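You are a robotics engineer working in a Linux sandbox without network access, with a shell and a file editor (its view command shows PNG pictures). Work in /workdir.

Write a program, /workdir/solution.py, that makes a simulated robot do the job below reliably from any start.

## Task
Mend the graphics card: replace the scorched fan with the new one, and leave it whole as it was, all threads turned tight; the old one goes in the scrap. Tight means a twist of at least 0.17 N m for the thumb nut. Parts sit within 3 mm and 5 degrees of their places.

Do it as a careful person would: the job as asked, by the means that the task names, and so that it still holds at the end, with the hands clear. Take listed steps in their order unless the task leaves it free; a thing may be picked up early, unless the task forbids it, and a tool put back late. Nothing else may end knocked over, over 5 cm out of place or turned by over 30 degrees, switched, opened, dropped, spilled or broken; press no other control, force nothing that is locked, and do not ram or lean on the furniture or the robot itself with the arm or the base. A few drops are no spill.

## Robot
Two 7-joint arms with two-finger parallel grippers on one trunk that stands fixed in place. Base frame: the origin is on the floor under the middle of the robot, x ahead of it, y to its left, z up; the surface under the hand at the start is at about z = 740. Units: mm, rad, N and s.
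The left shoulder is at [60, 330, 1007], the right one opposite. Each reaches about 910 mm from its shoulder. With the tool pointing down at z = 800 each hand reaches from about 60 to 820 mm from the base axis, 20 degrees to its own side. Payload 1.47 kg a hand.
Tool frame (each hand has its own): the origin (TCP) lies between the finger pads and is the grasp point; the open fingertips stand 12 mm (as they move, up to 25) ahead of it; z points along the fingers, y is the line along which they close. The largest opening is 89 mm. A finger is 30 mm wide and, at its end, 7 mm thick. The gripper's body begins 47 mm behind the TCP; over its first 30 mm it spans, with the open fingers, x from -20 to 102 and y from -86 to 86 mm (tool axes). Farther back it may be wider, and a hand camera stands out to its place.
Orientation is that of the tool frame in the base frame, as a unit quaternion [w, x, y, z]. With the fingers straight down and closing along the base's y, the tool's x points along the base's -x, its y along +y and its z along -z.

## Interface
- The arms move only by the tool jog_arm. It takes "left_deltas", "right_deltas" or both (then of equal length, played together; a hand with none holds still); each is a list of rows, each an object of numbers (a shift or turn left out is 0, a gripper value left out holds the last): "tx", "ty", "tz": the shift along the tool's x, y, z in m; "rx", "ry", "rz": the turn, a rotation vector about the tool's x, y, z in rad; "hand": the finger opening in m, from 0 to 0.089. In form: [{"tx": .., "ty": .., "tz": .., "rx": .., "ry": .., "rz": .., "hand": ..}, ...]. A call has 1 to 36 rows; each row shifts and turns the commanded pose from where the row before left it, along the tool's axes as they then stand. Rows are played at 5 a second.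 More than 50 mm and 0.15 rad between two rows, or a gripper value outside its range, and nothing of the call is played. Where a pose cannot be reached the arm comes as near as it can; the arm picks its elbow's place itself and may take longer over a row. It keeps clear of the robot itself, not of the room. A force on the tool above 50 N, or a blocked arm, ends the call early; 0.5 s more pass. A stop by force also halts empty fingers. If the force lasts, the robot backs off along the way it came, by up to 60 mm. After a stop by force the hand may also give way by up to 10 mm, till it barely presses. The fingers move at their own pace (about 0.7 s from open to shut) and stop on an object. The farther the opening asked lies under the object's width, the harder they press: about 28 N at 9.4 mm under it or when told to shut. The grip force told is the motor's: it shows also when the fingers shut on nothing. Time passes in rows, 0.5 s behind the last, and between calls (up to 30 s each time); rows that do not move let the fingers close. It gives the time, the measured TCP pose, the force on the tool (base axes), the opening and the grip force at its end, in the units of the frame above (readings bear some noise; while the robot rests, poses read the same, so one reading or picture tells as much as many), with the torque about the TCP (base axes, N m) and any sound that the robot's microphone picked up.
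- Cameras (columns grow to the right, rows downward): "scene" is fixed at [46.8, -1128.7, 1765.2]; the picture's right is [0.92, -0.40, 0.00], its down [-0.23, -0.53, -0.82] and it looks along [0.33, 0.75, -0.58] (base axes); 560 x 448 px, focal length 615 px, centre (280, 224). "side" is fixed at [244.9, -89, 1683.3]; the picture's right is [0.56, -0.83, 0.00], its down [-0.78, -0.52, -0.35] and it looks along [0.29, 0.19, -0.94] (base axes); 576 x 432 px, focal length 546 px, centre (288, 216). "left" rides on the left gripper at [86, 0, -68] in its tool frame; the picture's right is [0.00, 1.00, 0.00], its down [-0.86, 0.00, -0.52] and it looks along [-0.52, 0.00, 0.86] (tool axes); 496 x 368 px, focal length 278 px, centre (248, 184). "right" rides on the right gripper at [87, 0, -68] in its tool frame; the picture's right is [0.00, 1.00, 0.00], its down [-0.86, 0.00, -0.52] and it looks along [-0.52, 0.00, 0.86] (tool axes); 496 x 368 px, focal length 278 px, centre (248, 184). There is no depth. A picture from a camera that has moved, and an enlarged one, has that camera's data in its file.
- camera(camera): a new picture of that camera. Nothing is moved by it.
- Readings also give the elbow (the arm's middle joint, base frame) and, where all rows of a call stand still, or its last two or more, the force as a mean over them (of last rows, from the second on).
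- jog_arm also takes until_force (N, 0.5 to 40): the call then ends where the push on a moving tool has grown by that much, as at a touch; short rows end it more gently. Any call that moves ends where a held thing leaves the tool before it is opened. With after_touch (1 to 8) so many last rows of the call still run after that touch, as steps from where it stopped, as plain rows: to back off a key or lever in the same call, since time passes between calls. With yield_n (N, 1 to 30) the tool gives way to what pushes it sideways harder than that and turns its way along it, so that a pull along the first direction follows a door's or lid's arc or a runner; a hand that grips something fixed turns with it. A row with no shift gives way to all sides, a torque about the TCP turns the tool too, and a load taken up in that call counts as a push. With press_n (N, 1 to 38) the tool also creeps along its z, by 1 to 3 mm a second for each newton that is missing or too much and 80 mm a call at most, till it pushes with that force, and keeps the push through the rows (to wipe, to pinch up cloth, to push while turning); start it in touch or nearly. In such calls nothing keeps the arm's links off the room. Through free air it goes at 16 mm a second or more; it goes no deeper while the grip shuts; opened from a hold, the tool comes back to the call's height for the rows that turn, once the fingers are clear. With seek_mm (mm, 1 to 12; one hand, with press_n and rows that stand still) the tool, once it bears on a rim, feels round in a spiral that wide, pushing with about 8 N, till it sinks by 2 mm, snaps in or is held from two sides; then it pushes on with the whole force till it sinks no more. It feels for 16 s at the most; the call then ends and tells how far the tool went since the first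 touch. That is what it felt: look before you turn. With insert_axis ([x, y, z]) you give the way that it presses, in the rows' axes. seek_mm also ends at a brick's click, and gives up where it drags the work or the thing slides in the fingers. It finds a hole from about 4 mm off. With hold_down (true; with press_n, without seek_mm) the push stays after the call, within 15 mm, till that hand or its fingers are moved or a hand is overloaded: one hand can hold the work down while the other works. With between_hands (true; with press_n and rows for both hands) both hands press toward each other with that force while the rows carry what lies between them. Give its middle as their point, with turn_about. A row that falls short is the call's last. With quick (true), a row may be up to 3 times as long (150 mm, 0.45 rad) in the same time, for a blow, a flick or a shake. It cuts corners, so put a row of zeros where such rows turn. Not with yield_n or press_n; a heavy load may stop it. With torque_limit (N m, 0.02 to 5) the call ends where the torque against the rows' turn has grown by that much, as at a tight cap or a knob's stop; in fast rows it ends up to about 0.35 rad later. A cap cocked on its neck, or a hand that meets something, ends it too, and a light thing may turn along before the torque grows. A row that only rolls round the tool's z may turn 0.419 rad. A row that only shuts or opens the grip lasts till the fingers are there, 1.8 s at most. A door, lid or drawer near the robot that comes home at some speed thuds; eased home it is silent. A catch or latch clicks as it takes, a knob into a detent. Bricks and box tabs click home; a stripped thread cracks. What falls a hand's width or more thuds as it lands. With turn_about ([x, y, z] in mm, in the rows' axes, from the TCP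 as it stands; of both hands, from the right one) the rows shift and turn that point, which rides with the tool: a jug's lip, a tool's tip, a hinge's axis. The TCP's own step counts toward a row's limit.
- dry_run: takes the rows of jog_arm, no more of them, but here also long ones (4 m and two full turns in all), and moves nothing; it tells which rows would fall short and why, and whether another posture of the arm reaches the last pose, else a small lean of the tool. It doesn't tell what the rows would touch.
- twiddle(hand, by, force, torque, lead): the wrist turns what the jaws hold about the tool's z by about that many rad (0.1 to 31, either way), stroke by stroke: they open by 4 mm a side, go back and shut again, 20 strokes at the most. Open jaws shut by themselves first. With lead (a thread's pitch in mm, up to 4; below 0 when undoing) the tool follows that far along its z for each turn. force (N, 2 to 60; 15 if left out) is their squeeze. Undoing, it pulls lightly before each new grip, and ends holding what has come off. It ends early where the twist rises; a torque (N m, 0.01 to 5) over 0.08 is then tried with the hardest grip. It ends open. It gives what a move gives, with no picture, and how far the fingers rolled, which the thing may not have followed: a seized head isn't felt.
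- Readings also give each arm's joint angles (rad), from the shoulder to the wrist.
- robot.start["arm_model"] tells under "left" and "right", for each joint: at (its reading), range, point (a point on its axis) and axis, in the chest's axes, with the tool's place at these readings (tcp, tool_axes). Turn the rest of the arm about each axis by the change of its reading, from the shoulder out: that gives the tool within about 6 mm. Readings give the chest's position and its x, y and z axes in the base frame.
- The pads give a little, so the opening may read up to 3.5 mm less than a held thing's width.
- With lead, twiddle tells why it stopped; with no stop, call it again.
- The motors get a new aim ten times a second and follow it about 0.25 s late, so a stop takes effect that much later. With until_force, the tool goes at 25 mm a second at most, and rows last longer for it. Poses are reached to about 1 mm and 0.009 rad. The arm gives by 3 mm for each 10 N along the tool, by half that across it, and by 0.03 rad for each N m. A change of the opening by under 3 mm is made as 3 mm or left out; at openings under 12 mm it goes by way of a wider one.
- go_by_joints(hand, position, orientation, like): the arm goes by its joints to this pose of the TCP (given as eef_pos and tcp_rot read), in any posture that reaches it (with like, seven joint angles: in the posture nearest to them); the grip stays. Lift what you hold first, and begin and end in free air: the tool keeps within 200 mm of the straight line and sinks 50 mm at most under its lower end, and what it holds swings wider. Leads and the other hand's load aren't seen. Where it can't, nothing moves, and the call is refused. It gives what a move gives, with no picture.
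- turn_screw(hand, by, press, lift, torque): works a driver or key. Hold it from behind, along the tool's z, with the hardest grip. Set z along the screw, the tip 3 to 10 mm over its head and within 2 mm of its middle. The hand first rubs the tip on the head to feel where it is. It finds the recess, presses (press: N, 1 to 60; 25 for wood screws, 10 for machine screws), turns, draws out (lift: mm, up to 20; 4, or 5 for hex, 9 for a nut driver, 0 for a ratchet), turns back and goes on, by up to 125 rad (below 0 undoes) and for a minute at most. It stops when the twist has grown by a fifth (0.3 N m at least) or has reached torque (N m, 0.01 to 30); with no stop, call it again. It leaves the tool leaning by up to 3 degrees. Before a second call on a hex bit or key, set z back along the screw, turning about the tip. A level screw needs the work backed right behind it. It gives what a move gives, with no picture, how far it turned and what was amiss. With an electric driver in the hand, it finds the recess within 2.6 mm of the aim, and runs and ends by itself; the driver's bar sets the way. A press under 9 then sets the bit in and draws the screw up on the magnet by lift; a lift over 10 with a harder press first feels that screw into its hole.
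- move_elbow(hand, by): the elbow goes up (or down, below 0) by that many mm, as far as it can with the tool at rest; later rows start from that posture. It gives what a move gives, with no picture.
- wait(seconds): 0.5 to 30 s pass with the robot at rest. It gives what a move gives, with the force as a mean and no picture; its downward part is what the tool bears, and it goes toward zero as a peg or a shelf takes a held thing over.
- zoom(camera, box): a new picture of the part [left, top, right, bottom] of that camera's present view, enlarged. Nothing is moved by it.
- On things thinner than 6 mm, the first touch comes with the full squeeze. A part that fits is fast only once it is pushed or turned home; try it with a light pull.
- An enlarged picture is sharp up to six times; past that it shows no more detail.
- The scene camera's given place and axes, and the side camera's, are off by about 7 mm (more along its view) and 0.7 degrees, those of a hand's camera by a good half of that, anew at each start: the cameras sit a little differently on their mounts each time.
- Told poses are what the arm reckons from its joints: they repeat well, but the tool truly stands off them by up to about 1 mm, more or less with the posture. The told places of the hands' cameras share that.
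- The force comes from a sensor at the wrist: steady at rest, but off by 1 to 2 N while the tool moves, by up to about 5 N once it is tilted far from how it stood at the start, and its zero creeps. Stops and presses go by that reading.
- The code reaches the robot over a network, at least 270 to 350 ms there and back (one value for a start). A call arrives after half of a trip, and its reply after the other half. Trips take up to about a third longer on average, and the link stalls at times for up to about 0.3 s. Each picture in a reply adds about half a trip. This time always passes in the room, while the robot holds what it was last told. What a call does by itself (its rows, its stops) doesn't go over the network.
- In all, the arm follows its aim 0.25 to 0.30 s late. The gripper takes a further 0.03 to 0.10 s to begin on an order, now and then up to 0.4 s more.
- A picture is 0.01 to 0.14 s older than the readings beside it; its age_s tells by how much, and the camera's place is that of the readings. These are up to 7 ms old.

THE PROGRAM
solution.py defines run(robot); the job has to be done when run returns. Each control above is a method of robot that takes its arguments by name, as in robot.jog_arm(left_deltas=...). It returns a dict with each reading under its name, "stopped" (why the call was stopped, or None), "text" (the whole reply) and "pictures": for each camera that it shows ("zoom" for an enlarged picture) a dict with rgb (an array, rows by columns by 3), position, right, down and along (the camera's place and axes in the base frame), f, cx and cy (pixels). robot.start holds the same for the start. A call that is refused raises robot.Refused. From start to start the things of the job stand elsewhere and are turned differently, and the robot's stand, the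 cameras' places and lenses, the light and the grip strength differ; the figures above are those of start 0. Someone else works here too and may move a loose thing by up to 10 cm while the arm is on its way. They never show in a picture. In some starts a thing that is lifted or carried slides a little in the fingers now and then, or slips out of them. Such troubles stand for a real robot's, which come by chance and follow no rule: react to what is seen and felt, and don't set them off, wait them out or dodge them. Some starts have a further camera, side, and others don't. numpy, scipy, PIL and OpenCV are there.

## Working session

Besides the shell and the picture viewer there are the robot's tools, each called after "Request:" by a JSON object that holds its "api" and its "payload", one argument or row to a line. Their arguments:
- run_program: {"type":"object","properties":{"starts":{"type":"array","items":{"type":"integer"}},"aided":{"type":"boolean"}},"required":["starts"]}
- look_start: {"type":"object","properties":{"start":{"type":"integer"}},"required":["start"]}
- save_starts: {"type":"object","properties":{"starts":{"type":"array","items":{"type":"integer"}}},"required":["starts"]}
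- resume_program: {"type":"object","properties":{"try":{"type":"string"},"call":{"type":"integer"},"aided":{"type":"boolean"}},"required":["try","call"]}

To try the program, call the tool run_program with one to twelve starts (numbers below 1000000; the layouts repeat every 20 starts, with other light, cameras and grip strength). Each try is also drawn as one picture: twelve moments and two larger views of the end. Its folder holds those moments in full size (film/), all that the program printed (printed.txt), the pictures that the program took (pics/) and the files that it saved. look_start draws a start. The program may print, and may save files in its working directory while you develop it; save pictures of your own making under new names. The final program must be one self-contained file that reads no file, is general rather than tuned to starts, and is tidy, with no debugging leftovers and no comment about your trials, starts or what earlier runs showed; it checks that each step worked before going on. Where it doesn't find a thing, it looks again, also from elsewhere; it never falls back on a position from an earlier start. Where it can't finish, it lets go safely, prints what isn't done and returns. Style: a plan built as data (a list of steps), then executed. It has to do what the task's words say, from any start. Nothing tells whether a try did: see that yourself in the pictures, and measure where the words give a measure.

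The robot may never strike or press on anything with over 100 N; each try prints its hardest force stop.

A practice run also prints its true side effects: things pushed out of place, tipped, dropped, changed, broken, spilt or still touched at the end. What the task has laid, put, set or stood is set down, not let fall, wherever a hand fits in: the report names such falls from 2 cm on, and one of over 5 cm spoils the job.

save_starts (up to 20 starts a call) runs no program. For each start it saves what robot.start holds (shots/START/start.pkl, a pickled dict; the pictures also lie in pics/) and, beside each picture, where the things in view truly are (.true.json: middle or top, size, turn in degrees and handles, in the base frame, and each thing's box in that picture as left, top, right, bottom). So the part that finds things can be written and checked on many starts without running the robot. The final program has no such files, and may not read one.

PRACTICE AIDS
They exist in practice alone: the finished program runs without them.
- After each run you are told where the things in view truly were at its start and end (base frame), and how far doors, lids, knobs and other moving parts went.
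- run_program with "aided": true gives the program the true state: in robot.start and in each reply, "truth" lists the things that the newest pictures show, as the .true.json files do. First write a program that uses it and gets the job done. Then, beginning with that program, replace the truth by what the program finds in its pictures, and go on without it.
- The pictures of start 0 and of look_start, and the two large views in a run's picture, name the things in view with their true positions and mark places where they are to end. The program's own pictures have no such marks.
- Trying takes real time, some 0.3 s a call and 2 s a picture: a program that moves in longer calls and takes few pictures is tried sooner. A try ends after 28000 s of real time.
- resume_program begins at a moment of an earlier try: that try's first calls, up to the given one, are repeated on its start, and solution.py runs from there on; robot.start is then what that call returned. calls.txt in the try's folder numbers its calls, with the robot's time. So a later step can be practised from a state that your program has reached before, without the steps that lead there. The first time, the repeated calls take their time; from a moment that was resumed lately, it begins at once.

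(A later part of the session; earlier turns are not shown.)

```bash
cd /workdir/dev && sed -n 371,720p p6_job.py
```

```text
        self.arm.glide(raised(tool, self.arm.aim[2, 3] - tool[2, 3]), 12)
        for x, y in offsets:
            goal = shifted(tool, fitting.spacing * apply(level(0, 0, 0, yaw_of(tool)), (x, y, 0)))
            self.arm.glide(raised(goal, hover), 6)
            self.check_width(part)
            touched = self.arm.feel(raised(goal, -3), fitting.pace)
            short = self.arm.at[2, 3] - goal[2, 3]
            LOG('probe', part.name, (x, y), touched, round(short, 2), np.round(self.arm.at[:2, 3] - goal[:2, 3], 2), self.arm.reply['left_wrist_force'])
            self.check_width(part)
            if not touched:
                raise Setback(f'there is nothing under the {part.name}')
            if short < 0.3 * fitting.depth:
                return True
            hover = max(hover, short + 3)
            self.arm.glide(raised(self.arm.aim, hover - short), 4)
        return False

    def put_on_card(self, part):
        self.pick_up(part, self.seat_of(part))
        if not any(self.probe(part, self.aim_at_seat(part), PROBES[:count]) for count in (1, 5, len(PROBES))):
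            raise Setback(f'the {part.name} does not go on')
        self.let_go('card')

    def lies_in_seat(self, part):
        """Looks whether the new fan or the shroud lies flat in its place on the card."""
        pitch = self.best_pitch(part.kind, self.seat_of(part))
        part.place = 'card'
        view = self.view_from(self.grasp(part.kind, self.seat_of(part), self.across(self.card), pitch), 60, 25)
        try:
            self.measure_card(view)
            shape = SHROUD_EDGES if part.kind is SHROUD else BARE_FAN_EDGES
            at = self.measure(part.name, shape, view, [self.seat_of(part)], part.kind.freedom(LOOSE), 4)
        except Setback:
            return False
        LOG('seat', part.name, np.round(between(self.seat_of(part), at)[0], 2), round(math.degrees(tilt_of(at)), 2))
        return np.linalg.norm(between(self.seat_of(part), at)[0]) < 2.5 and tilt_of(at) < 0.06

    def touch_top(self, at):
        """How far above the card's top the shut fingertips meet something there."""
        tool = pointing(at[0, 3], at[1, 3], self.table + CARD_TOP + TIP, self.across(self.card))
        self.travel(raised(tool, 15))
        self.arm.set_opening(0)
        if not self.arm.feel(raised(tool, -12), 1.0):
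            raise Setback('the fingertips met nothing')
        LOG('touch', round(self.arm.at[2, 3] - tool[2, 3], 2), self.arm.reply['left_wrist_force'])
        return self.arm.at[2, 3] - tool[2, 3]

    # ------------------------------------------------------------ threads

    def round_nut(self, stud, way, swing=STROKE):
        """The tool's pose with the fingers round a nut on its stud, at the start of a stroke."""
        height = self.table + NUT_SEAT + TIP + (6.5 if way == TIGHTEN else 8.5)
        return pointing(stud[0, 3], stud[1, 3], height, self.across(self.card) + way * swing)

    def go_to_nut(self, nut, way, swing=STROKE):
        """Looks where a nut stands on the card, and brings the open fingers down round it."""
        self.rise()
        self.arm.set_opening(30)
        view = self.view_from(self.grasp(NUT, self.seat_of(nut), self.across(self.card)), 35, 38)
        self.measure_card(view)
        stud = self.measure_part(nut, view, self.seat_of(nut), 4)
        self.reach_down(self.round_nut(stud, way, swing), nut.name)
        return stud

    @staticmethod
    def stroke(way, push=0.0):
        """Rows that grip and turn the nut, and rows that let go and turn back."""
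        down, up = ([{'tz': push / 1000}], [{'tz': -push / 1000}]) if push else ([], [])
        return ([grip_row(0)] + down + [{'rz': way * STROKE}] * 2 + [{}],
                [grip_row(30)] + up + [{'rz': -way * STROKE}] * 2 + [{}])

    def spin(self, way, strokes, push=0.0):
        forth, back = self.stroke(way, push)
        at_once = 36 // len(forth + back)
        for done in range(0, strokes, at_once):
            if self.arm.play((forth + back) * min(at_once, strokes - done)):
                raise Setback('the fingers were stopped at the nut')

    def on_thread(self, nut, way):
        """Makes one stroke and pulls lightly; if the thread does not hold the nut, the fingers keep it."""
        forth, back = self.stroke(way)
        self.arm.play(forth + [{}] * 3)
        self.check_width(nut)
        self.arm.play([{}] * 3)
        before = self.arm.lift_force()
        self.arm.play([{'tz': -0.002}, {}, {}, {}, {}])
        pull = before - self.arm.lift_force()
        LOG('pull', round(pull, 2), self.arm.width, np.round(self.arm.at[:3, 3] - self.arm.aim[:3, 3], 2))
        self.arm.play([{'tz': 0.002}] + (back if pull > 1.4 else []))
        return pull > 1.4

    def wrench(self, stud, way, torque):
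        """One turn of the wrist with a hard grip; tells whether the twist rose to the torque."""
        self.arm.set_opening(30)
        self.arm.glide(self.round_nut(stud, way, 0.35), 4)
        reply = self.arm.call('twiddle', hand='left', by=0.7 * way, lead=0.8 * way, torque=torque)
        LOG('twiddle', reply['stopped'], round(math.degrees(yaw_of(self.arm.at) - self.across(self.card)), 1), reply.get('fingers rolled'), reply.get('strokes'), self.arm.width)
        self.arm.aim = self.arm.at
        self.arm.set_opening(30)
        return 'torque' in (reply['stopped'] or '')

    def take_from_stud(self, nut, stud):
        self.held, nut.place = nut, 'hand'
        self.hold = np.linalg.inv(self.arm.at) @ raised(stud, THREAD_TOP - NUT_SEAT)
        self.lift_off(13, 'card')

    def put_on_stud(self, nut):
        self.put_on_card(nut)
        stud = level(*nut.at[:2, 3], self.table + NUT_SEAT)
        self.arm.glide(self.round_nut(stud, TIGHTEN), 4)
        return stud

    def start_thread(self, nut, stud):
        for _ in range(3):
            self.spin(TIGHTEN, 6, 0.6)
            if self.on_thread(nut, TIGHTEN):
                return
            self.arm.play(self.stroke(TIGHTEN)[1])
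        self.arm.set_opening(0)
        self.take_from_stud(nut, stud)
        raise Setback(f'the {nut.name} does not take the thread')

    def run_down(self, nut, stud):
        forth, back = self.stroke(TIGHTEN)
        for count in range(70):
            stopped = self.arm.play(forth, torque_limit=0.1)
            self.check_width(nut)
            if not stopped:
                self.arm.play(back)
            elif self.wrench(stud, TIGHTEN, TIGHT):
                LOG('ran down', count)
                return
            else:
                self.arm.glide(self.round_nut(stud, TIGHTEN), 4)
        raise Setback(f'the {nut.name} does not get tight')

    # ------------------------------------------------------------ the steps

    def get_ready(self):
        start = pose_in(self.arm.reply, 'right')
        rows = rows_between(start, shifted(start, np.array([380, -330, self.table + 310]) - start[:3, 3]), 40)
        if self.arm.call('jog_arm', right_deltas=rows)['stopped']:
            raise Setback('the right arm was stopped')
        self.arm.set_opening(0)
        # The shoulder changes its posture with the hand well inward, where the elbow stays clear of the wall.
        self.arm.fly(self.overview(*INWARD), branch=1 if self.arm.joints[1] > 0 else -1)
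        self.arm.fly(self.overview(*INWARD))

    def map_room(self):
        self.survey()
        self.room = Room(self.free, self.table)

    def draw_card_nearer(self):
        """Slides the card by the shroud's grip, if the hand has too little reach or room at its nuts."""
        def unease(card):
            return max(self.unease(pointing(*apply(card, (0, y, CARD_TOP + TIP)), self.across(card) + swing))
                       for y in (-STUD_AT, STUD_AT) for swing in (-STROKE, STROKE))

        def cost(shift):
            swept = np.any([cells_of(oblong(226, 124), shifted(self.card, share * shift)) for share in (0.5, 1)], axis=0)
            blocked = swept & ~self.free & ~cells_of(oblong(260, 160), self.card)
            return np.linalg.norm(shift) + 5 * unease(shifted(self.card, shift)) + blocked.sum()

        LOG('card unease', round(unease(self.card), 1))
        if unease(self.card) < 12:
            return
        shift = min((length * np.array([math.cos(angle), math.sin(angle), 0.0])
                     for length in range(10, 160, 10) for angle in np.arange(1.6, 4.7, 0.3)), key=cost)
        shroud = self.parts['shroud']
        pitch = min(0.35, self.best_pitch(SHROUD, self.seat_of(shroud)))
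        self.rise()
        self.arm.set_opening(48)
        view = self.view_from(self.grasp(SHROUD, self.seat_of(shroud), self.across(self.card), pitch), 120, 10)
        if not self.spot_card([view]):
            raise Setback('the card is not where it was')
        tool = self.grasp(SHROUD, raised(self.seat_of(shroud), 2), self.across(self.card), pitch)
        self.reach_down(tool, shroud.name)
        self.arm.set_opening(0)
        self.check_width(shroud)
        LOG('drag', np.round(shift), pitch)
        self.arm.feel(shifted(tool, shift), 4, 12)
        self.card = shifted(self.card, (*(self.arm.aim - tool)[:2, 3], 0.0))
        self.arm.set_opening(SHROUD.opening)
        if unease(self.card) > 36:
            raise Setback('the card is out of reach')

    def calibrate(self):
        """Finds the hand camera's true place from views of the shroud, and the table's height by touch."""
        views = self.views_from([pointing(*self.card[:2, 3], self.table + height, heading) @ moved(-back)
                                 for heading, height, back in CALIBRATION_VIEWS])
        if not self.spot_card(views):
            raise Setback('the card is not where it was')
        for touched in (False, True):
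            found = fit(self.card_edges(), views, self.card, FLAT, 12, (5, 5, 8, 3, 3, 3))
            LOG('calib', np.round(found.mount, 2), np.round(found.pose[:3, 3], 2), round(found.support, 2))
            if found.support < 0.55:
                raise Setback('the views of the card do not agree')
            self.card = found.pose
            if not touched:
                higher = self.touch_top(self.card)
                if abs(higher) > 8:
                    raise Setback("the fingertips missed the shroud's grip")
                self.card, self.table = raised(self.card, higher), self.table + higher
        self.mount = found.mount

    def take_off_nut(self, name):
        nut = self.parts[name]
        if nut.place != 'card':
            return
        self.draw_card_nearer()
        for_shroud = cells_of(SHROUD.footprint(6), self.free_spot(SHROUD, self.card))
        self.wrench(self.go_to_nut(nut, UNDO, 0.35), UNDO, 0.4)
        stud = self.go_to_nut(nut, UNDO)
        if self.on_thread(nut, UNDO):
            self.spin(UNDO, 48)
            for _ in range(8):
                if not self.on_thread(nut, UNDO):
                    break
                self.spin(UNDO, 2)
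            else:
                raise Setback(f'the {name} does not come loose')
        self.take_from_stud(nut, stud)
        self.park(for_shroud)

    def take_off_shroud(self):
        shroud = self.parts['shroud']
        if shroud.place != 'card':
            return
        self.draw_card_nearer()
        self.rise()
        self.arm.set_opening(SHROUD.opening)
        self.measure_card(self.view_from(self.grasp(SHROUD, self.seat_of(shroud), self.across(self.card)), 60, 20))
        self.take(shroud, self.seat_of(shroud), self.grasp(SHROUD, self.seat_of(shroud), self.across(self.card)))
        self.lift_off(36, 'card')
        self.park()

    def take_off_fan(self, fan, bound_for):
        pitch = self.best_pitch(fan.kind, self.seat_of(fan), bound_for)
        heading = self.best_heading(fan.kind, self.seat_of(fan), pitch)[0]
        self.rise()
        self.arm.set_opening(fan.kind.opening)
        self.measure_card(self.view_from(self.grasp(fan.kind, raised(self.card, FAN_SEAT), self.across(self.card), pitch), 70, 20))
        tool = self.grasp(fan.kind, self.seat_of(fan), heading, pitch)
        self.travel(raised(tool, 36))
        self.take(fan, self.seat_of(fan), tool)
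        self.lift_off(14, 'card')

    def look_into_tray(self):
        """Tells whether the scorched fan lies in the tray."""
        views = self.views_from([self.eased(self.overview(*(self.tray[:2, 3] - (70, 0)), 170))])
        if not self.spot_tray(views):
            raise Setback('the tray is not where it was')
        at, score = match(SCRAPPED_FAN_LOOK, views, self.table + TRAY_FLOOR)
        LOG('fan in tray', np.round(between(self.tray, at)[0]), round(score, 2))
        return score > 0.5 and abs(between(self.tray, at)[0][:2]).max() < 20

    def scrap_old_fan(self):
        fan = self.parts['old fan']
        if fan.place != 'tray':
            self.look_into_tray()
            (self.take_off_fan if fan.place == 'card' else self.pick_up)(fan, self.tray)
            self.set_down(self.tool_for(raised(self.tray, TRAY_FLOOR)), 'tray')
        if not self.look_into_tray():
            fan.place = 'lost'
            raise Setback('the scorched fan does not lie in the tray')

    def fit_part(self, name):
        part = self.parts[name]
        if part.place != 'card':
            self.put_on_card(part)
        if not self.lies_in_seat(part):
            part.place = 'lost'
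            raise Setback(f'the {name} does not lie in its place')

    def refit_nut(self, name):
        nut = self.parts[name]
        self.draw_card_nearer()
        fresh = nut.place != 'card'
        stud = self.put_on_stud(nut) if fresh else self.go_to_nut(nut, TIGHTEN)
        self.start_thread(nut, stud)
        if fresh:
            self.spin(TIGHTEN, 32)
        self.run_down(nut, stud)
        stud = self.go_to_nut(nut, TIGHTEN, 0.35)
        if not self.wrench(stud, TIGHTEN, TIGHT):
            raise Setback(f'the {name} does not stay tight')
        if abs(self.touch_top(stud)) > 1.5:
            raise Setback(f'the {name} is not down on the shroud')

    def withdraw(self):
        self.travel(self.overview(*HOME))

    # ------------------------------------------------------------ when something went wrong

    def empty_hand(self):
        self.arm.play([{}])
        if self.held and not self.grips(self.held):
            part, self.held = self.held, None
            part.at, part.place = upright(self.arm.at @ self.hold), 'lost'
        if self.held:
            self.park()
        else:
            self.arm.set_opening(min(self.arm.width + 6, 89))
        self.rise()

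    def set_right(self, part):
        """Finds a lost part; unless it lies in its place or flat on the table, it is taken up and laid there."""
        at = part.at = self.find(part)
        if tilt_of(at) < 0.05 and at[2, 3] < self.table + 2:
            part.place = 'table'
            return
        if part.kind is OLD_FAN and tilt_of(at) < 0.08 and abs(between(self.tray, at)[0]).max() < 20:
            part.place = 'tray'
            return
        if part.name in ('new fan', 'shroud') and np.linalg.norm(between(self.seat_of(part), at)[0]) < 8:
            if self.lies_in_seat(part):
                return
            part.place = 'lost'
        over_card = abs(between(self.card, at)[0][:2] / (115, 65)).max() < 1
        heading = self.across(self.card) if part.kind is NUT and over_card else self.best_heading(part.kind, at)[0]
        tool = self.grasp(part.kind, at, heading)
        self.arm.set_opening(part.kind.opening + 6)
        self.travel(shifted(tool, 45 * at[:3, 2]))
        self.take(part, at, tool)
        self.lift_off(30, 'lost')
        self.park()

    def find_lost_parts(self):
        for part in self.parts.values():
            if part.place == 'lost' and self.room:
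                self.set_right(part)

    def recover(self):
        """Empties the hand, sets right what fell or was moved, and looks over the table again."""
        self.empty_hand()
        self.find_lost_parts()
        self.survey()

    def give_up(self):
        """Lowers what is held till it rests on something, lets go and takes the hand away."""
        if self.held and self.grips(self.held):
            self.arm.feel(raised(self.arm.aim, self.table + TIP - self.arm.aim[2, 3]), 3)
            self.let_go('lost')
        self.empty_hand()
        self.withdraw()
```

```bash
cd /workdir/dev && python3 build.py && ls /workdir /workdir/runs | tail -40; cat /workdir/lg.sh /workdir/lv.sh /workdir/sl.py
```

```text
built 1432 lines
010_start0
011_start0
012_start0
013_start0
014_start0
015_start20
015_start21
015_start22
015_start23
015_start24
015_start25
015_start26
015_start27
015_start28
015_start29
016_start0
017_start0
018_start0
019_start0
020_start0
021_start0
022_start0
023_start0
024_start0
025_start0
026_start25
026_start26
026_start28
027_start30
027_start31
027_start32
027_start33
027_start34
027_start35
027_start36
027_start37
027_start38
027_start39
027_start41
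027_start42
#!/bin/bash
# lg.sh run [pattern] : LOG lines without truth
grep -v "^[0-9]" /workdir/runs/$1/log.txt | grep -v -E "^      (truth|held)" | grep -E "${2:-.}" | sed 's/^ *//; s/  */ /g' | cut -c1-${3:-150}
#!/bin/bash
# lv.sh run from to [width]: calls and logs between two call numbers
awk -v a=$2 -v b=$3 '/^[0-9]/{n=$1} n>=a&&n<=b' /workdir/runs/$1/log.txt | grep -v "^      truth" | sed 's/  */ /g; s/ house=[0-9]*//; s/jog_arm/jog/; s/go_by_joints 0 {}/fly/; s/camera 0 {}.*/cam/; s/(left hand): the //; s/until_force/uf/' | cut -c1-${4:-140}
import re,sys,glob,numpy as np
for r in sorted(glob.glob(f'/workdir/runs/{sys.argv[1]}*')):
    last=None; n=0; out=[]
    for l in open(r+'/log.txt'):
        if l[0].isdigit(): n=int(l.split()[0]); w=re.search(r' w=(\S+)',l).group(1)
        m=re.match(r'\s+held (.*) off \[(.*)\] tilt (\S+) yaw (\S+)',l)
        if m:
            v=np.array(m.group(2).split(),float); t=float(m.group(3))
            if last and last[0]==m.group(1) and n-last[3]<=1:
                if np.linalg.norm(v-last[1])>2.2 or abs(t-last[2])>2: out.append(f'   {n} {m.group(1)} {last[1]}->{v} tilt {t} w {w}')
            elif np.linalg.norm(v)>2.5 or t>2: out.append(f'   {n} {m.group(1)} first {v} tilt {t} w {w}')
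            last=(m.group(1),v,t,n)
        if 'SETBACK' in l: out.append('   '+l.strip()[:110])
    print(r.split('/')[-1]); print('\n'.join(out))
```

Request:
{"api": "run_program", "payload": {
  "starts": [59,51,56],
  "aided": true
}}

```text
start 59: the program ran to its end; ended at 1038 s after 352 calls; force stops 0; side effects: none; picture: runs/028_start59/film.png
truly, at the start (base frame, mm): graphics card middle [591.0, 185.0, 769.0], turned -131.0 degrees; fan shroud middle [592.0, 183.0, 784.0], turned -131.0 degrees; fan middle [714.0, 385.0, 750.0], turned -84.0 degrees; fan middle [561.0, 147.0, 778.0], turned -131.0 degrees; thumb nut middle [561.0, 210.0, 794.0], turned -131.0 degrees; thumb nut middle [624.0, 155.0, 794.0], turned -131.0 degrees; scorched fan middle [623.0, 218.0, 778.0], turned -131.0 degrees; scrap top [660.0, -47.0, 744.0], turned 70.0 degrees; scrap tray middle [660.0, -47.0, 750.0], turned -110.0 degrees; key switch middle [620.0, -215.0, 748.0], turned -90.0 degrees; key switch middle [670.0, -215.0, 748.0], turned -90.0 degrees; key switch middle [620.0, -265.0, 748.0], turned -90.0 degrees; key switch middle [720.0, -215.0, 748.0], turned -90.0 degrees; key switch middle [670.0, -265.0, 748.0], turned -90.0 degrees; keypad circuit board middle [530.0, -315.0, 763.0], turned -90.0 degrees; key switch middle [720.0, -265.0, 748.0], turned -90.0 degrees
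truly, at the end (base frame, mm): graphics card middle [593.0, 188.0, 769.0], turned -130.0 degrees; fan shroud middle [594.0, 188.0, 784.0], turned -130.0 degrees; fan middle [624.0, 223.0, 778.0], turned -126.0 degrees; fan middle [564.0, 151.0, 778.0], turned -131.0 degrees; thumb nut middle [562.0, 214.0, 794.0], turned -24.0 degrees; thumb nut middle [626.0, 159.0, 794.0], turned -27.0 degrees; scorched fan middle [662.0, -46.0, 754.0], turned -151.0 degrees; scrap top [660.0, -47.0, 744.0], turned 70.0 degrees; keypad circuit board middle [530.0, -315.0, 763.0], turned -90.0 degrees; switch plate middle [530.0, -485.0, 756.0], turned -90.0 degrees; plate rest middle [530.0, -485.0, 747.0], turned -90.0 degrees; key switch middle [620.0, -265.0, 748.0], turned -90.0 degrees; key switch middle [620.0, -215.0, 748.0], turned -90.0 degrees; key switch middle [670.0, -265.0, 748.0], turned -90.0 degrees; macro pad case middle [672.0, -400.0, 750.0], turned -90.0 degrees; key switch middle [670.0, -215.0, 748.0], turned -90.0 degrees
Done: the new fan is in, both nuts are tight and the scorched fan is in the scrap.

start 51: the program ran to its end; ended at 1032 s after 349 calls; force stops 0; side effects: none; picture: runs/028_start51/film.png
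truly, at the start (base frame, mm): graphics card middle [486.0, 151.0, 769.0], turned -88.0 degrees; fan shroud middle [488.0, 150.0, 784.0], turned -88.0 degrees; fan middle [497.0, 357.0, 750.0], turned -125.0 degrees; fan middle [489.0, 103.0, 778.0], turned -88.0 degrees; thumb nut middle [446.0, 148.0, 794.0], turned -88.0 degrees; thumb nut middle [530.0, 151.0, 794.0], turned -88.0 degrees; scorched fan middle [486.0, 197.0, 778.0], turned -88.0 degrees; scrap top [440.0, -59.0, 744.0], turned 101.0 degrees; scrap tray middle [440.0, -59.0, 750.0], turned -79.0 degrees; key switch middle [470.0, -165.0, 748.0], turned -90.0 degrees; key switch middle [520.0, -165.0, 748.0], turned -90.0 degrees; key switch middle [570.0, -165.0, 748.0], turned -90.0 degrees; key switch middle [470.0, -215.0, 748.0], turned -90.0 degrees; key switch middle [520.0, -215.0, 748.0], turned -90.0 degrees; key switch middle [570.0, -215.0, 748.0], turned -90.0 degrees; gold knob middle [625.0, -190.0, 748.0], turned -90.0 degrees
truly, at the end (base frame, mm): graphics card middle [479.0, 152.0, 769.0], turned -87.0 degrees; fan shroud middle [482.0, 151.0, 784.0], turned -87.0 degrees; fan middle [479.0, 198.0, 778.0], turned -146.0 degrees; fan middle [485.0, 104.0, 778.0], turned -87.0 degrees; thumb nut middle [439.0, 149.0, 794.0], turned 22.0 degrees; thumb nut middle [523.0, 153.0, 794.0], turned 21.0 degrees; scorched fan middle [443.0, -58.0, 754.0], turned -116.0 degrees; scrap top [440.0, -59.0, 744.0], turned 101.0 degrees; keypad circuit board middle [380.0, -265.0, 763.0], turned -90.0 degrees; switch plate middle [380.0, -435.0, 756.0], turned -90.0 degrees; plate rest middle [380.0, -435.0, 747.0], turned -90.0 degrees; macro pad case middle [523.0, -350.0, 750.0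], turned -90.0 degrees; key switch middle [470.0, -215.0, 748.0], turned -90.0 degrees; key switch middle [520.0, -215.0, 748.0], turned -90.0 degrees; key switch middle [470.0, -165.0, 748.0], turned -90.0 degrees; key switch middle [520.0, -165.0, 748.0], turned -90.0 degrees
While trying to put the shroud back: the shroud is not in the fingers.
Done: the new fan is in, both nuts are tight and the scorched fan is in the scrap.

start 56: the program ran to its end; ended at 477 s after 143 calls; force stops 0; side effects: none; picture: runs/028_start56/film.png
truly, at the start (base frame, mm): graphics card middle [433.0, 198.0, 769.0], turned -92.0 degrees; fan shroud middle [435.0, 197.0, 784.0], turned -92.0 degrees; fan middle [593.0, 220.0, 750.0], turned -111.0 degrees; fan middle [433.0, 150.0, 778.0], turned -92.0 degrees; thumb nut middle [393.0, 199.0, 794.0], turned -92.0 degrees; thumb nut middle [477.0, 195.0, 794.0], turned -92.0 degrees; scorched fan middle [437.0, 244.0, 778.0], turned -92.0 degrees; scrap top [622.0, 58.0, 744.0], turned 142.0 degrees; key switch middle [520.0, -115.0, 748.0], turned -90.0 degrees; key switch middle [570.0, -115.0, 748.0], turned -90.0 degrees; key switch middle [520.0, -165.0, 748.0], turned -90.0 degrees; scrap tray middle [622.0, 58.0, 750.0], turned -38.0 degrees; key switch middle [570.0, -165.0, 748.0], turned -90.0 degrees; key switch middle [620.0, -115.0, 748.0], turned -90.0 degrees; keypad circuit board middle [430.0, -215.0, 763.0], turned -90.0 degrees; key switch middle [620.0, -165.0, 748.0], turned -90.0 degrees
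truly, at the end (base frame, mm): graphics card middle [432.0, 200.0, 769.0], turned -94.0 degrees; fan shroud middle [434.0, 200.0, 784.0], turned -94.0 degrees; fan middle [593.0, 220.0, 750.0], turned -111.0 degrees; fan middle [431.0, 153.0, 778.0], turned -95.0 degrees; thumb nut middle [544.0, 148.0, 748.0], turned 7.0 degrees; thumb nut middle [431.0, -43.0, 748.0], turned -17.0 degrees; scorched fan middle [437.0, 246.0, 778.0], turned -94.0 degrees; scrap top [622.0, 58.0, 744.0], turned 142.0 degrees; switch plate middle [430.0, -385.0, 756.0], turned -90.0 degrees; plate rest middle [430.0, -385.0, 747.0], turned -90.0 degrees; keypad circuit board middle [430.0, -215.0, 763.0], turned -90.0 degrees; macro pad case middle [572.0, -300.0, 750.0], turned -90.0 degrees; key switch middle [520.0, -165.0, 748.0], turned -90.0 degrees; scrap tray middle [622.0, 58.0, 750.0], turned -38.0 degrees; key switch middle [570.0, -165.0, 748.0], turned -90.0 degrees; key switch middle [520.0, -115.0, 748.0], turned -90.0 degrees
While trying to take off the far thumb nut: the far nut did not come to stand.
While trying to take off the far thumb nut: the far nut did not come to stand.
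While trying to take off the far thumb nut: the far nut did not come to stand.
While trying to take off the far thumb nut: the far nut did not come to stand.
Not done: take off the far thumb nut; take off the shroud; put the scorched fan in the scrap; fit the new fan; put the shroud back; screw the near thumb nut tight; screw the far thumb nut tight; see that the scorched fan still lies in the scrap; take the hand away.
```

```bash
cd /workdir && ./lg.sh 028_start56 . 170; ./lv.sh 028_start56 84 104 170
```

```text
[0 0s] STEP move the idle arm out of the way
[4 13s] STEP look over the table
[10 20s] spot card [434. 202.] -92 0.97
[10 20s] spot tray [618. 62.] -38 1.0
[10 20s] STEP bring the card within reach
[10 20s] card unease 0.0
[10 20s] STEP find where the hand camera sits
[18 34s] spot card [434. 198.] -92 0.99
[18 34s] calib [-0.94 -3.13 -0.42 0.33 1.57 0.84] [435.42 197.41 740. ] 0.78
[21 44s] touch 0.0 [-0.3, 0.0, 0.3]
[21 44s] calib [-0.94 -3.12 -0.42 0.33 1.58 0.83] [435.42 197.41 740. ] 0.78
[21 44s] STEP map the table
[28 52s] spot card [438. 198.] -92 0.99
[28 52s] spot tray [622. 60.] -38 0.99
[28 52s] STEP find the new fan
[40 71s] inspect new fan [594. 220. 740.] [593.7 221.3 741.2] 4.1 0.86 flat 0.92 718 askew [593.1 220.5 739.7] 0.5 0.92 722
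[40 71s] STEP take off the near thumb nut
[40 71s] card unease 0.0
[43 76s] measure card [435.41 197.34 740. ] -92.66 d [-2.59 -0.66 0. ] 0.92 70
[43 76s] measure near nut [393.79 199.29 786. ] -92.66 d [ 0.34 -0. 0. ] 1.0 34
[48 89s] twiddle None 20.2 -0.698 1 34.3
[53 95s] measure card [435.44 197.39 740. ] -92.7 d [0.03 0.05 0. ] 0.92 68
[53 95s] measure near nut [393.77 199.37 786. ] -92.7 d [ 0.29 -0. 0. ] 1.0 34
[58 105s] pull 5.72 22.4 [-0.67 0.23 -1.2 ]
[74 234s] pull 0.1 21.9 [ 0.23 0.03 -0.1 ]
[80 248s] set down near nut [544. 148.] True -0.4
[81 250s] STEP take off the far thumb nut
[81 250s] card unease 0.0
[85 256s] measure card [435.18 198.13 740. ] -92.7 d [-0.26 0.74 0. ] 0.97 105
[85 256s] measure far nut [477.25 196.13 786. ] -92.7 d [ 0.12 -0.02 0. ] 0.79 26
[90 269s] twiddle None 19.8 -0.698 1 34.3
[95 275s] measure card [435.45 198.32 740. ] -92.6 d [0.27 0.18 0. ] 0.97 104
[95 275s] measure far nut [477.63 196.3 786. ] -92.6 d [ 0.22 -0.11 0. ] 0.82 27
[100 285s] pull 6.21 22.4 [-0.33 -0. -1.3 ]
[116 413s] pull 0.69 22.4 [ 0.07 0.4 -0.3 ]
[122 428s] set down far nut [480. 36.] False -3.2
[122 428s] SETBACK the far nut did not come to stand
[127 440s] set down far nut [528. -44.] False -3.1
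[127 440s] SETBACK the far nut did not come to stand
[132 453s] set down far nut [ 480. -124.] False -2.8
[132 453s] SETBACK the far nut did not come to stand
[137 466s] set down far nut [432. -44.] False -2.6
[137 466s] SETBACK the far nut did not come to stand
84 255.7 fly p=[439.4, 197.4, 849.3] h=-2.9 w=29.7 f=[-0.2, 0.3, 0.0] 
85 255.7 cam
 [85 256s] measure card [435.18 198.13 740. ] -92.7 d [-0.26 0.74 0. ] 0.97 105
 [85 256s] measure far nut [477.25 196.13 786. ] -92.7 d [ 0.12 -0.02 0. ] 0.79 26
86 258.1 jog 4 {} p=[477.0, 195.5, 843.5] h=-22.7 w=29.7 f=[-0.4, 0.4, 0.2] 
87 260.1 jog 6 {'uf': 4} p=[478.0, 196.4, 818.8] h=-22.5 w=29.7 f=[-0.1, 0.2, 0.0] 
88 261.4 jog 2 {} p=[478.0, 196.2, 819.0] h=-22.5 w=29.7 f=[-0.1, 0.2, -0.1] 
89 262.6 jog 1 {} p=[478.0, 196.2, 819.0] h=-22.5 w=29.7 f=[0.0, 0.3, 0.0] 
90 269.0 twiddle 0 {'by': -0.7, 'torque': 0.4} p=[477.2, 195.1, 819.0] h=17.1 w=34.3 f=[0.0, 0.1, -0.2] fingers rolled: -0.698 strokes: 1
 [90 269s] twiddle None 19.8 -0.698 1 34.3
91 270.5 jog 2 {} p=[477.6, 196.4, 818.8] h=17.1 w=29.7 f=[0.1, 0.1, -0.2] 
92 271.8 jog 2 {} p=[477.4, 196.3, 836.5] h=17.1 w=29.7 f=[-0.1, 0.0, -0.3] 
93 273.1 jog 2 {} p=[477.5, 196.4, 836.3] h=17.1 w=29.7 f=[0.1, 0.3, -0.1] 
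94 274.7 fly p=[439.5, 197.9, 849.4] h=-2.4 w=29.7 f=[0.1, 0.3, -0.1] 
95 274.7 cam
 [95 275s] measure card [435.45 198.32 740. ] -92.6 d [0.27 0.18 0. ] 0.97 104
 [95 275s] measure far nut [477.63 196.3 786. ] -92.6 d [ 0.22 -0.11 0. ] 0.82 27
96 277.1 jog 4 {} p=[478.0, 195.8, 843.2] h=-26.5 w=29.7 f=[0.3, 0.3, -0.2] 
97 279.2 jog 6 {'uf': 4} p=[477.6, 196.5, 819.2] h=-26.3 w=29.7 f=[0.1, 0.2, -0.1] 
98 281.8 jog 7 {} p=[477.3, 196.3, 819.4] h=21.4 w=22.4 f=[-3.5, 1.2, 0.8] 
99 283.3 jog 3 {} p=[477.3, 196.3, 819.4] h=21.3 w=22.4 f=[-3.3, 1.2, 0.7] 
100 285.2 jog 5 {} p=[477.3, 196.3, 819.7] h=21.2 w=22.4 f=[0.3, 0.2, -5.8] 
 [100 285s] pull 6.21 22.4 [-0.33 -0. -1.3 ]
101 287.3 jog 5 {} p=[477.8, 196.1, 819.2] h=-26.6 w=29.7 f=[-0.2, 0.3, 0.1] 
102 297.0 jog 32 {} p=[478.0, 196.4, 819.3] h=-26.3 w=29.7 f=[0.0, 0.2, 0.0] 
103 307.1 jog 32 {} p=[477.8, 196.4, 819.2] h=-26.6 w=29.7 f=[-0.1, 0.3, 0.0] 
104 317.5 jog 32 {} p=[478.1, 196.3, 819.4] h=-26.3 w=29.7 f=[0.0, 0.2, 0.0] 
```

```bash
cd /workdir && ./lg.sh 028_start51 . 190; python3 sl.py 028
```

```text
[0 0s] STEP move the idle arm out of the way
[4 13s] STEP look over the table
[10 20s] spot card [494. 154.] -88 0.98
[10 20s] spot tray [446. -52.] 12 0.93
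[10 20s] STEP bring the card within reach
[10 20s] card unease 0.0
[10 20s] STEP find where the hand camera sits
[18 33s] spot card [492. 154.] -88 0.97
[18 33s] calib [ 4.84 4.33 0.9 -0.56 0.03 -1.01] [487.36 149.78 740. ] 0.78
[21 42s] touch -0.1 [0.2, 0.3, 0.1]
[21 42s] calib [ 4.83 4.28 0.99 -0.56 0.03 -0.99] [487.36 149.78 739.9 ] 0.78
[21 42s] STEP map the table
[28 51s] spot card [488. 150.] -88 0.98
[28 51s] spot tray [442. -58.] 12 0.94
[28 51s] STEP find the new fan
[40 67s] inspect new fan [496. 356. 740.] [497. 356.8 738.9] 2.8 0.82 flat 0.81 677 askew [496.9 357.1 739.8] 0.8 0.76 662
[40 67s] STEP take off the near thumb nut
[40 67s] card unease 0.0
[43 73s] measure card [487.36 149.7 739.9 ] -87.67 d [-0.64 -0.3 0. ] 0.91 64
[43 73s] measure near nut [445.61 148. 785.9 ] -87.67 d [0.21 0. 0. ] 1.0 34
[48 86s] twiddle None 19.9 -0.698 1 34.3
[53 91s] measure card [487. 149.63 739.9 ] -87.57 d [-0.36 -0.07 0. ] 0.91 64
[53 91s] measure near nut [445.24 147.84 785.9 ] -87.57 d [ 0.2 -0.01 0. ] 1.0 35
[58 102s] pull 6.75 22.4 [-0.44 -0.24 -1.5 ]
[74 230s] pull 0.74 22.4 [-0.04 1.26 0.1 ]
[80 244s] set down near nut [377. 149.] True -0.2
[81 245s] STEP take off the far thumb nut
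[81 245s] card unease 0.0
[85 251s] measure card [484.47 150.27 739.9 ] -85.43 d [-2.52 0.65 0. ] 0.98 100
[85 251s] measure far nut [526.34 153.54 785.9 ] -85.43 d [-0. -0.08 0. ] 0.74 25
[90 264s] twiddle None 20.0 -0.698 1 34.3
[95 269s] measure card [484.33 149.98 739.9 ] -85.42 d [-0.14 -0.29 0. ] 0.97 104
[95 269s] measure far nut [526.2 153.25 785.9 ] -85.42 d [-0. -0.08 0. ] 0.74 26
[100 280s] pull 4.99 22.4 [-0.2 0.25 -2. ]
[116 407s] pull 1.11 22.4 [-0.1 0.95 -0.2 ]
[122 422s] set down far nut [545. -3.] True -0.5
[123 423s] STEP take off the shroud
[123 423s] card unease 0.0
[127 429s] measure card [481.65 150.75 739.9 ] -85.84 d [-2.68 0.77 0. ] 0.96 107
[130 435s] hold shroud [ 0.45 -0.11 46.9 ] 13.2
[135 449s] set down shroud [624. 180.] True 0.0
[136 450s] STEP put the scorched fan in the scrap
[140 457s] spot tray [442. -58.] 12 0.94
[140 457s] fan in tray [ 53. 275. 4.] -0.0
[143 462s] measure card [480.98 151.25 739.9 ] -86.59 d [-0.67 0.5 0. ] 0.81 194
[147 469s] hold old fan [ 0.13 0.51 36. ] 32.4
[152 482s] set down old fan [442. -58.] True 0.1
[157 490s] spot tray [440. -58.] 12 0.93
[157 490s] fan in tray [ 4. -1. 4.] 0.83
[157 490s] STEP fit the new fan
[160 495s] measure new fan [496.32 357.09 739.9 ] -0.06 d [-0.5 -0.02 0. ] 0.95 200
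[163 501s] hold new fan [ 0.55 0.37 36.7 ] 32.7
[166 505s] in hand new fan level [-1.000e-02 2.800e-01 3.638e+01] [-0.52 0.2 0.32] 0.64 106
[166 505s] in hand new fan loose [-0.05 0.26 36.45] [0.2 0.1 0. ] 0.64 107
[166 505s] measure card [481.1 151.06 739.9 ] -86.55 d [ 0.12 -0.19 0. ] 0.87 136
[167 505s] measure pin for the new fan [478.21 197.74 767.9 ] -11.76 d [-0.06 -0.24 0. ] 0.86 60
[170 515s] probe new fan (0, 0) True 0.22 [-0.02 0.18] [0.4, -0.9, 0.0]
[174 519s] measure card [481.47 151.17 739.9 ] -86.68 d [0.37 0.11 0. ] 0.87 313
[174 519s] measure new fan [478.54 198.07 767.34] -86.68 d [-0.2 -0.02 -0.56] 0.84 152
[174 519s] seat new fan [ 0.01 -0.2 -0.56] 0.27
[174 519s] STEP put the shroud back
[177 524s] measure shroud [624.3 179.43 739.9 ] -89.59 d [0.04 0.01 0. ] 0.99 116
[180 530s] SETBACK the shroud is not in the fingers
[190 542s] inspect shroud [628. 126. 740.] [630.2 122.7 735.4] 1.1 0.95 flat 0.89 316 askew [628.8 123.6 739.6] 0.2 0.89 315
[196 553s] spot card [482. 156.] -88 0.96
[196 553s] spot tray [442. -58.] 12 0.94
[199 559s] measure shroud [628.36 123.79 739.9 ] -89.63 d [-0.3 0.28 0. ] 0.98 115
[202 565s] hold shroud [-0.24 0.61 47.2 ] 12.7
[205 570s] in hand shroud level [-2.90e-01 -4.00e-02 4.76e+01] [-0.07 0.65 -0.4 ] 0.99 76
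[205 570s] in hand shroud loose [-0.43 0.16 47.65] [-0.2 0.2 0.1] 1.0 77
[205 570s] measure card [480.93 151.33 739.9 ] -86.69 d [-1.07 -4.67 0. ] 0.75 123
[208 580s] probe shroud (0, 0) True -0.3 [ 0.17 -0.2 ] [0.5, -0.8, 0.2]
[212 584s] measure card [481.27 151.09 739.9 ] -86.8 d [ 0.35 -0.24 0. ] 0.98 109
[212 584s] measure shroud [481.37 151.11 766.16] -86.81 d [0.09 0.03 0.26] 0.98 109
[212 584s] seat shroud [-0.02 0.09 0.26] 0.16
[212 584s] STEP screw the near thumb nut tight
[212 584s] card unease 0.0
[215 588s] measure near nut [374.37 149.49 739.9 ] -138.05 d [-1.5 1.61 0. ] 1.0 33
[218 594s] hold near nut [-0.03 -0.26 28.4 ] 22.4
[222 599s] in hand near nut level [-0.67 -0.27 27.74] [-0.58 -0.28 0.66] 1.0 81
[222 599s] measure card [480.7 150.64 739.9 ] -86.69 d [-0.57 -0.44 0. ] 1.0 65
[223 599s] measure pin for the near nut [439.04 148.01 785.9 ] 26.98 d [ 0.27 -0.21 0. ] 1.0 85
[226 608s] probe near nut (0, 0) True 0.16 [-0.42 0.39] [-1.3, -0.8, -0.8]
[233 636s] pull 3.48 22.4 [-0.67 0.51 -0.7 ]
[262 767s] twiddle the twist at the wrist rose to the torque asked for -1.3 0.14 2 34.3
[263 769s] ran down 8
[267 773s] measure card [480.83 151.21 739.9 ] -87.3 d [0.13 0.56 0. ] 0.91 63
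[267 773s] measure near nut [438.89 148.91 785.9 ] -87.3 d [ 0.02 -0.31 0. ] 1.0 35
[272 793s] twiddle the twist at the wrist rose to the torque asked for -3.7 0.297 2 36.5
[277 803s] touch 0.1 [0.9, -1.1, 0.5]
[277 803s] STEP screw the far thumb nut tight
[277 803s] card unease 0.0
[281 808s] measure far nut [541.98 -1.66 739.9 ] -142.73 d [-2.02 1.82 0. ] 1.0 33
[284 814s] hold far nut [ 0.69 -0.14 28.3 ] 22.4
[288 819s] in hand far nut level [ 0.63 0.18 28.04] [ 0.09 -0.31 0.26] 0.99 79
[288 819s] measure card [480.74 150.98 739.9 ] -87.07 d [-0.09 -0.22 0. ] 0.95 72
[289 819s] measure pin for the far nut [522.54 153.16 785.9 ] 26.48 d [-0.14 0.03 0. ] 1.0 85
[292 828s] probe far nut (0, 0) True -0.04 [0.47 0.2 ] [0.9, -1.3, -0.8]
[299 855s] pull 5.18 22.4 [ 0.24 0.23 -1.5 ]
[330 989s] twiddle the twist at the wrist rose to the torque asked for -0.1 0.14 2 34.3
[331 990s] ran down 9
[335 995s] measure card [480.99 151.51 739.9 ] -86.75 d [0.26 0.52 0. ] 0.94 99
[335 995s] measure far nut [522.62 153.73 785.9 ] -86.75 d [-0.31 -0.16 0. ] 0.76 26
[340 1015s] twiddle the twist at the wrist rose to the torque asked for -3.8 0.297 2 36.5
[345 1025s] touch 0.1 [1.3, -1.5, -0.2]
[345 1025s] STEP see that the scorched fan still lies in the scrap
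[348 1028s] spot tray [442. -58.] 12 0.94
[348 1028s] fan in tray [ 2. -0. 4.] 0.83
[348 1028s] STEP take the hand away
028_start51
   76 near nut first [-2.  -1.6 -0.7] tilt 0.0 w 22.4
   118 far nut first [-2.3 -1.  -0.5] tilt 1.0 w 22.4
   [180 530s] SETBACK the shroud is not in the fingers
028_start56
   [122 428s] SETBACK the far nut did not come to stand
   [127 440s] SETBACK the far nut did not come to stand
   [132 453s] SETBACK the far nut did not come to stand
   [137 466s] SETBACK the far nut did not come to stand
028_start59
   120 far nut [ 0.2  0.4 -0.7]->[0.6 0.4 8.7] tilt 3.0 w 22.0
   296 far nut [-1.  -0.6 -2.9]->[-0.3 -0.2 -0.5] tilt 1.0 w 22.0
```

```bash
cd /workdir && ./lv.sh 028_start56 114 143 190; echo; ./lv.sh 028_start59 114 124 190
```

```text
114 410.0 jog 7 {} p=[477.7, 197.0, 818.9] h=21.2 w=22.4 f=[-0.1, 2.7, 0.3] 
115 411.5 jog 3 {} p=[477.7, 197.0, 818.9] h=21.2 w=22.4 f=[0.0, 2.6, 0.1] 
116 413.4 jog 5 {} p=[477.7, 196.7, 820.7] h=21.4 w=22.4 f=[-0.4, 3.1, -0.6] 
 [116 413s] pull 0.69 22.4 [ 0.07 0.4 -0.3 ]
117 414.6 jog 1 {} p=[477.6, 196.8, 819.8] h=21.3 w=22.4 f=[0.0, 1.2, 0.0] 
118 416.6 jog 6 {'uf': 6} p=[477.8, 196.1, 831.9] h=21.2 w=22.4 f=[0.1, 0.2, -0.3] 
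 held far nut off [-1.5 -1.1 -1.3] tilt 0 yaw 23
119 417.9 jog 1 {} p=[477.8, 196.3, 836.5] h=21.3 w=22.4 f=[0.1, 0.2, -0.3] 
 held far nut off [-1.6 -0.9 -0.7] tilt 0 yaw 23
120 421.1 jog 12 {} p=[480.5, 36.4, 836.5] h=-29.1 w=21.9 f=[0.0, 0.3, -0.1] 
 held far nut off [-1.4 -0.3 -2.7] tilt 0 yaw 23
121 424.2 jog 11 {'uf': 4} p=[481.0, 36.7, 784.5] h=-29.0 w=21.9 f=[0.1, 0.1, -0.1] 
 held far nut off [-1.4 -1.1 -3.7] tilt 0 yaw 23
122 427.9 jog 14 {'uf': 2.5} p=[481.0, 36.3, 766.0] h=-29.0 w=21.9 f=[0.1, 0.7, 1.3] 
 held far nut off [-1.1 -0.6 -3.2] tilt 0 yaw 23
 [122 428s] set down far nut [480. 36.] False -3.2
 [122 428s] SETBACK the far nut did not come to stand
123 428.9 jog 1 {} p=[481.0, 36.2, 766.0] h=-29.0 w=21.9 f=[0.6, 0.7, 1.6] 
 held far nut off [-2. -0.2 -3.2] tilt 0 yaw 23
124 431.4 jog 8 {} p=[480.5, 36.1, 837.3] h=-29.0 w=21.9 f=[0.0, 0.1, -0.2] 
 held far nut off [-1.6 -0.6 -2.9] tilt 0 yaw 23
125 433.7 jog 7 {} p=[528.2, -43.9, 836.6] h=-32.8 w=21.9 f=[0.2, 0.5, 0.0] 
 held far nut off [-1.4 -0.6 -3.6] tilt 1 yaw 23
126 436.7 jog 11 {'uf': 4} p=[529.1, -43.2, 785.7] h=-32.8 w=21.9 f=[0.1, 0.1, -0.1] 
 held far nut off [-1.5 -0.9 -3.5] tilt 1 yaw 23
127 440.4 jog 14 {'uf': 2.5} p=[528.7, -43.5, 766.1] h=-32.8 w=21.9 f=[0.1, 0.4, -0.1] 
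 held far nut off [-1.6 0. -3.1] tilt 1 yaw 23
 [127 440s] set down far nut [528. -44.] False -3.1
 [127 440s] SETBACK the far nut did not come to stand
128 441.6 jog 1 {} p=[528.6, -43.6, 766.2] h=-32.8 w=21.9 f=[0.2, 0.3, 0.0] 
 held far nut off [-1.6 -0.1 -3. ] tilt 1 yaw 23
129 444.1 jog 8 {} p=[528.2, -43.7, 838.1] h=-32.8 w=21.9 f=[0.0, 0.0, 0.0] 
 held far nut off [-1.3 -0.4 -3.1] tilt 1 yaw 23
130 446.5 jog 7 {} p=[480.4, -123.9, 837.8] h=-41.5 w=21.9 f=[0.0, 0.2, -0.2] 
 held far nut off [-1.6 -0.2 -3.4] tilt 1 yaw 22
131 449.7 jog 11 {'uf': 4} p=[481.4, -123.3, 786.3] h=-41.5 w=21.9 f=[0.1, 0.1, -0.1] 
 held far nut off [-1.8 -0.5 -2.9] tilt 1 yaw 22
132 453.4 jog 14 {'uf': 2.5} p=[480.7, -124.3, 766.4] h=-41.5 w=21.9 f=[0.2, 0.2, -0.1] 
 held far nut off [-1.3 -1. -2.8] tilt 1 yaw 22
 [132 453s] set down far nut [ 480. -124.] False -2.8
 [132 453s] SETBACK the far nut did not come to stand
133 454.4 jog 1 {} p=[480.7, -124.3, 766.6] h=-41.5 w=21.9 f=[0.2, 0.3, -0.2] 
 held far nut off [-1.3 -1. -3.6] tilt 1 yaw 22
134 457.0 jog 8 {} p=[480.8, -124.3, 839.0] h=-41.5 w=21.9 f=[0.2, 0.2, -0.2] 
 held far nut off [-2.1 -0.3 -3.2] tilt 1 yaw 22
135 459.3 jog 7 {} p=[432.4, -44.2, 838.3] h=-39.7 w=21.9 f=[0.1, 0.1, -0.1] 
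 held far nut off [-1.7 -0.5 -2.9] tilt 0 yaw 23
136 462.6 jog 11 {'uf': 4} p=[432.4, -44.0, 786.8] h=-39.2 w=21.9 f=[0.1, 0.2, -0.1] 
 held far nut off [-1.6 -0.4 -3.4] tilt 0 yaw 22
137 466.2 jog 14 {'uf': 2.5} p=[432.7, -44.0, 766.6] h=-39.2 w=21.9 f=[0.2, 0.1, -0.2] 
 held far nut off [-1.8 -0.2 -3.6] tilt 0 yaw 22
 [137 466s] set down far nut [432. -44.] False -2.6
 [137 466s] SETBACK the far nut did not come to stand
138 467.3 jog 1 {'uf': 2.5} p=[433.0, -44.3, 768.0] h=-39.2 w=21.9 f=[0.0, 0.4, -0.2] 
 held far nut off [-1.4 -0.9 -3.2] tilt 0 yaw 22
139 468.9 jog 2 {} p=[432.9, -44.3, 767.9] h=-39.2 w=32.1 f=[0.0, 0.3, 0.0] 
140 469.9 jog 1 {} p=[432.9, -44.3, 767.9] h=-39.2 w=32.1 f=[0.0, 0.3, 0.0] 
141 471.4 jog 2 {} p=[432.9, -44.3, 767.9] h=-39.2 w=38.1 f=[0.0, 0.3, -0.1] 
142 473.9 jog 8 {} p=[432.3, -43.6, 839.4] h=-39.2 w=38.1 f=[0.0, 0.2, 0.1] 
143 476.5 fly p=[520.5, 260.6, 1060.0] h=0.0 w=38.1 f=[0.0, -0.5, -0.9] 

114 409.2 jog 7 {} p=[625.5, 159.0, 819.1] h=-14.9 w=22.4 f=[-0.3, -0.9, 0.4] 
115 410.8 jog 3 {} p=[625.5, 159.0, 819.1] h=-14.9 w=22.4 f=[-0.5, -0.9, 0.5] 
116 412.7 jog 5 {} p=[625.5, 158.9, 821.1] h=-14.9 w=22.4 f=[-0.1, 0.0, 0.3] 
 [116 413s] pull 0.31 22.4 [-0.25 0.27 0.2 ]
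117 413.9 jog 1 {} p=[625.6, 158.7, 819.2] h=-14.9 w=22.4 f=[-0.1, -0.2, 0.1] 
118 416.0 jog 6 {'uf': 6} p=[625.9, 158.3, 832.7] h=-14.9 w=22.4 f=[-0.2, -0.1, 0.1] 
 held far nut off [0. 0.2 0. ] tilt 0 yaw 21
119 417.2 jog 1 {} p=[625.8, 158.5, 836.0] h=-14.9 w=22.4 f=[-0.1, -0.5, 0.2] 
 held far nut off [ 0.2 0.4 -0.7] tilt 0 yaw 21
120 420.5 jog 12 {} p=[527.5, 36.7, 836.4] h=-26.1 w=22.0 f=[0.1, 0.0, 0.3] 
 held far nut off [0.6 0.4 8.7] tilt 3 yaw 22
121 423.6 jog 11 {'uf': 4} p=[528.0, 35.5, 784.7] h=-26.1 w=22.0 f=[-0.3, -0.1, 0.1] 
 held far nut off [0.1 0.4 8. ] tilt 3 yaw 22
122 426.0 jog 14 {'uf': 2.5} p=[528.0, 35.9, 777.5] h=-26.1 w=22.0 f=[-0.1, -0.3, 0.5] stopped in row 8 force on the tool changed by as much as was asked; the c 
 held far nut off [0.3 0.8 8.8] tilt 3 yaw 22
123 427.5 jog 12 {'uf': 2.5} p=[528.0, 36.0, 777.5] h=-26.1 w=22.0 f=[-0.3, -0.1, 0.6] stopped in row 3 force on the tool changed by as much as was asked; the c 
 held far nut off [0.3 0.9 8.8] tilt 3 yaw 22
 [123 428s] set down far nut [528. 36.] True 8.9
124 429.0 jog 2 {} p=[528.0, 35.9, 777.5] h=-26.1 w=31.6 f=[-0.4, -0.2, 0.2] 
 [124 429s] STEP take off the shroud
 [124 429s] card unease 0.0
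```

```bash
cd /workdir && ls runs/028_start56; sed -n 120,140p runs/028_start56/calls.txt | cut -c1-400; grep -E "^(121|122|126|127|132|137|138) " runs/028_start56/log.txt
```

```text
calls.txt
dump.bin
film
film.png
log.txt
pics
printed.txt
solution.py
120 421.1 s jog_arm
121 424.2 s jog_arm
122 427.9 s jog_arm
123 428.9 s jog_arm
124 431.4 s jog_arm
125 433.7 s jog_arm
126 436.7 s jog_arm
127 440.4 s jog_arm
128 441.6 s jog_arm
129 444.1 s jog_arm
130 446.5 s jog_arm
131 449.7 s jog_arm
132 453.4 s jog_arm
133 454.4 s jog_arm
134 457.0 s jog_arm
135 459.3 s jog_arm
136 462.6 s jog_arm
137 466.2 s jog_arm
138 467.3 s jog_arm
139 468.9 s jog_arm
140 469.9 s jog_arm
121 424.2 jog_arm 11 {'until_force': 4} p=[481.0, 36.7, 784.5] h=-29.0 w=21.9 f=[0.1, 0.1, -0.1] house=205  
122 427.9 jog_arm 14 {'until_force': 2.5} p=[481.0, 36.3, 766.0] h=-29.0 w=21.9 f=[0.1, 0.7, 1.3] house=197  
126 436.7 jog_arm 11 {'until_force': 4} p=[529.1, -43.2, 785.7] h=-32.8 w=21.9 f=[0.1, 0.1, -0.1] house=172  
127 440.4 jog_arm 14 {'until_force': 2.5} p=[528.7, -43.5, 766.1] h=-32.8 w=21.9 f=[0.1, 0.4, -0.1] house=167  
132 453.4 jog_arm 14 {'until_force': 2.5} p=[480.7, -124.3, 766.4] h=-41.5 w=21.9 f=[0.2, 0.2, -0.1] house=143  
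137 466.2 jog_arm 14 {'until_force': 2.5} p=[432.7, -44.0, 766.6] h=-39.2 w=21.9 f=[0.2, 0.1, -0.2] house=176  
138 467.3 jog_arm 1 {'until_force': 2.5} p=[433.0, -44.3, 768.0] h=-39.2 w=21.9 f=[0.0, 0.4, -0.2] house=176  
```

```bash
cd /workdir && cat > solution.py <<'EOF'
def run(robot):
    def show(tag, r):
        print(tag, r['left_eef_pos'], r['left_wrist_force'], r['left_grip_width'], r['stopped'])
    show('start', robot.start)
    r = robot.jog_arm(left_deltas=[{'tz': 0.020/14}]*14, until_force=2.5); show('20 down', r); print(r['text'][:900])
    for k in range(5):
        r = robot.jog_arm(left_deltas=[{'tz': 0.001}], until_force=2.5); show('1 down', r)
    for k in range(3):
        r = robot.jog_arm(left_deltas=[{'tz': -0.002}]); show('2 up', r)
    r = robot.jog_arm(left_deltas=[{'tz': -0.020}]); show('20 up', r)
    for k in range(4):
        r = robot.jog_arm(left_deltas=[{'tz': 0.010/7}]*7, until_force=2.5); show('10 down uf', r)
        r = robot.jog_arm(left_deltas=[{'tz': -0.010}]); show('10 up', r)
    for k in range(3):
        r = robot.jog_arm(left_deltas=[{'tz': 0.010/7}]*7); show('10 down', r)
        r = robot.jog_arm(left_deltas=[{'tz': -0.010}]); show('10 up', r)
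    for k in range(4):
        r = robot.jog_arm(left_deltas=[{'tz': -0.0003}], until_force=2.5); show('0.3 up uf', r)
EOF
```

```text
(no output)
```

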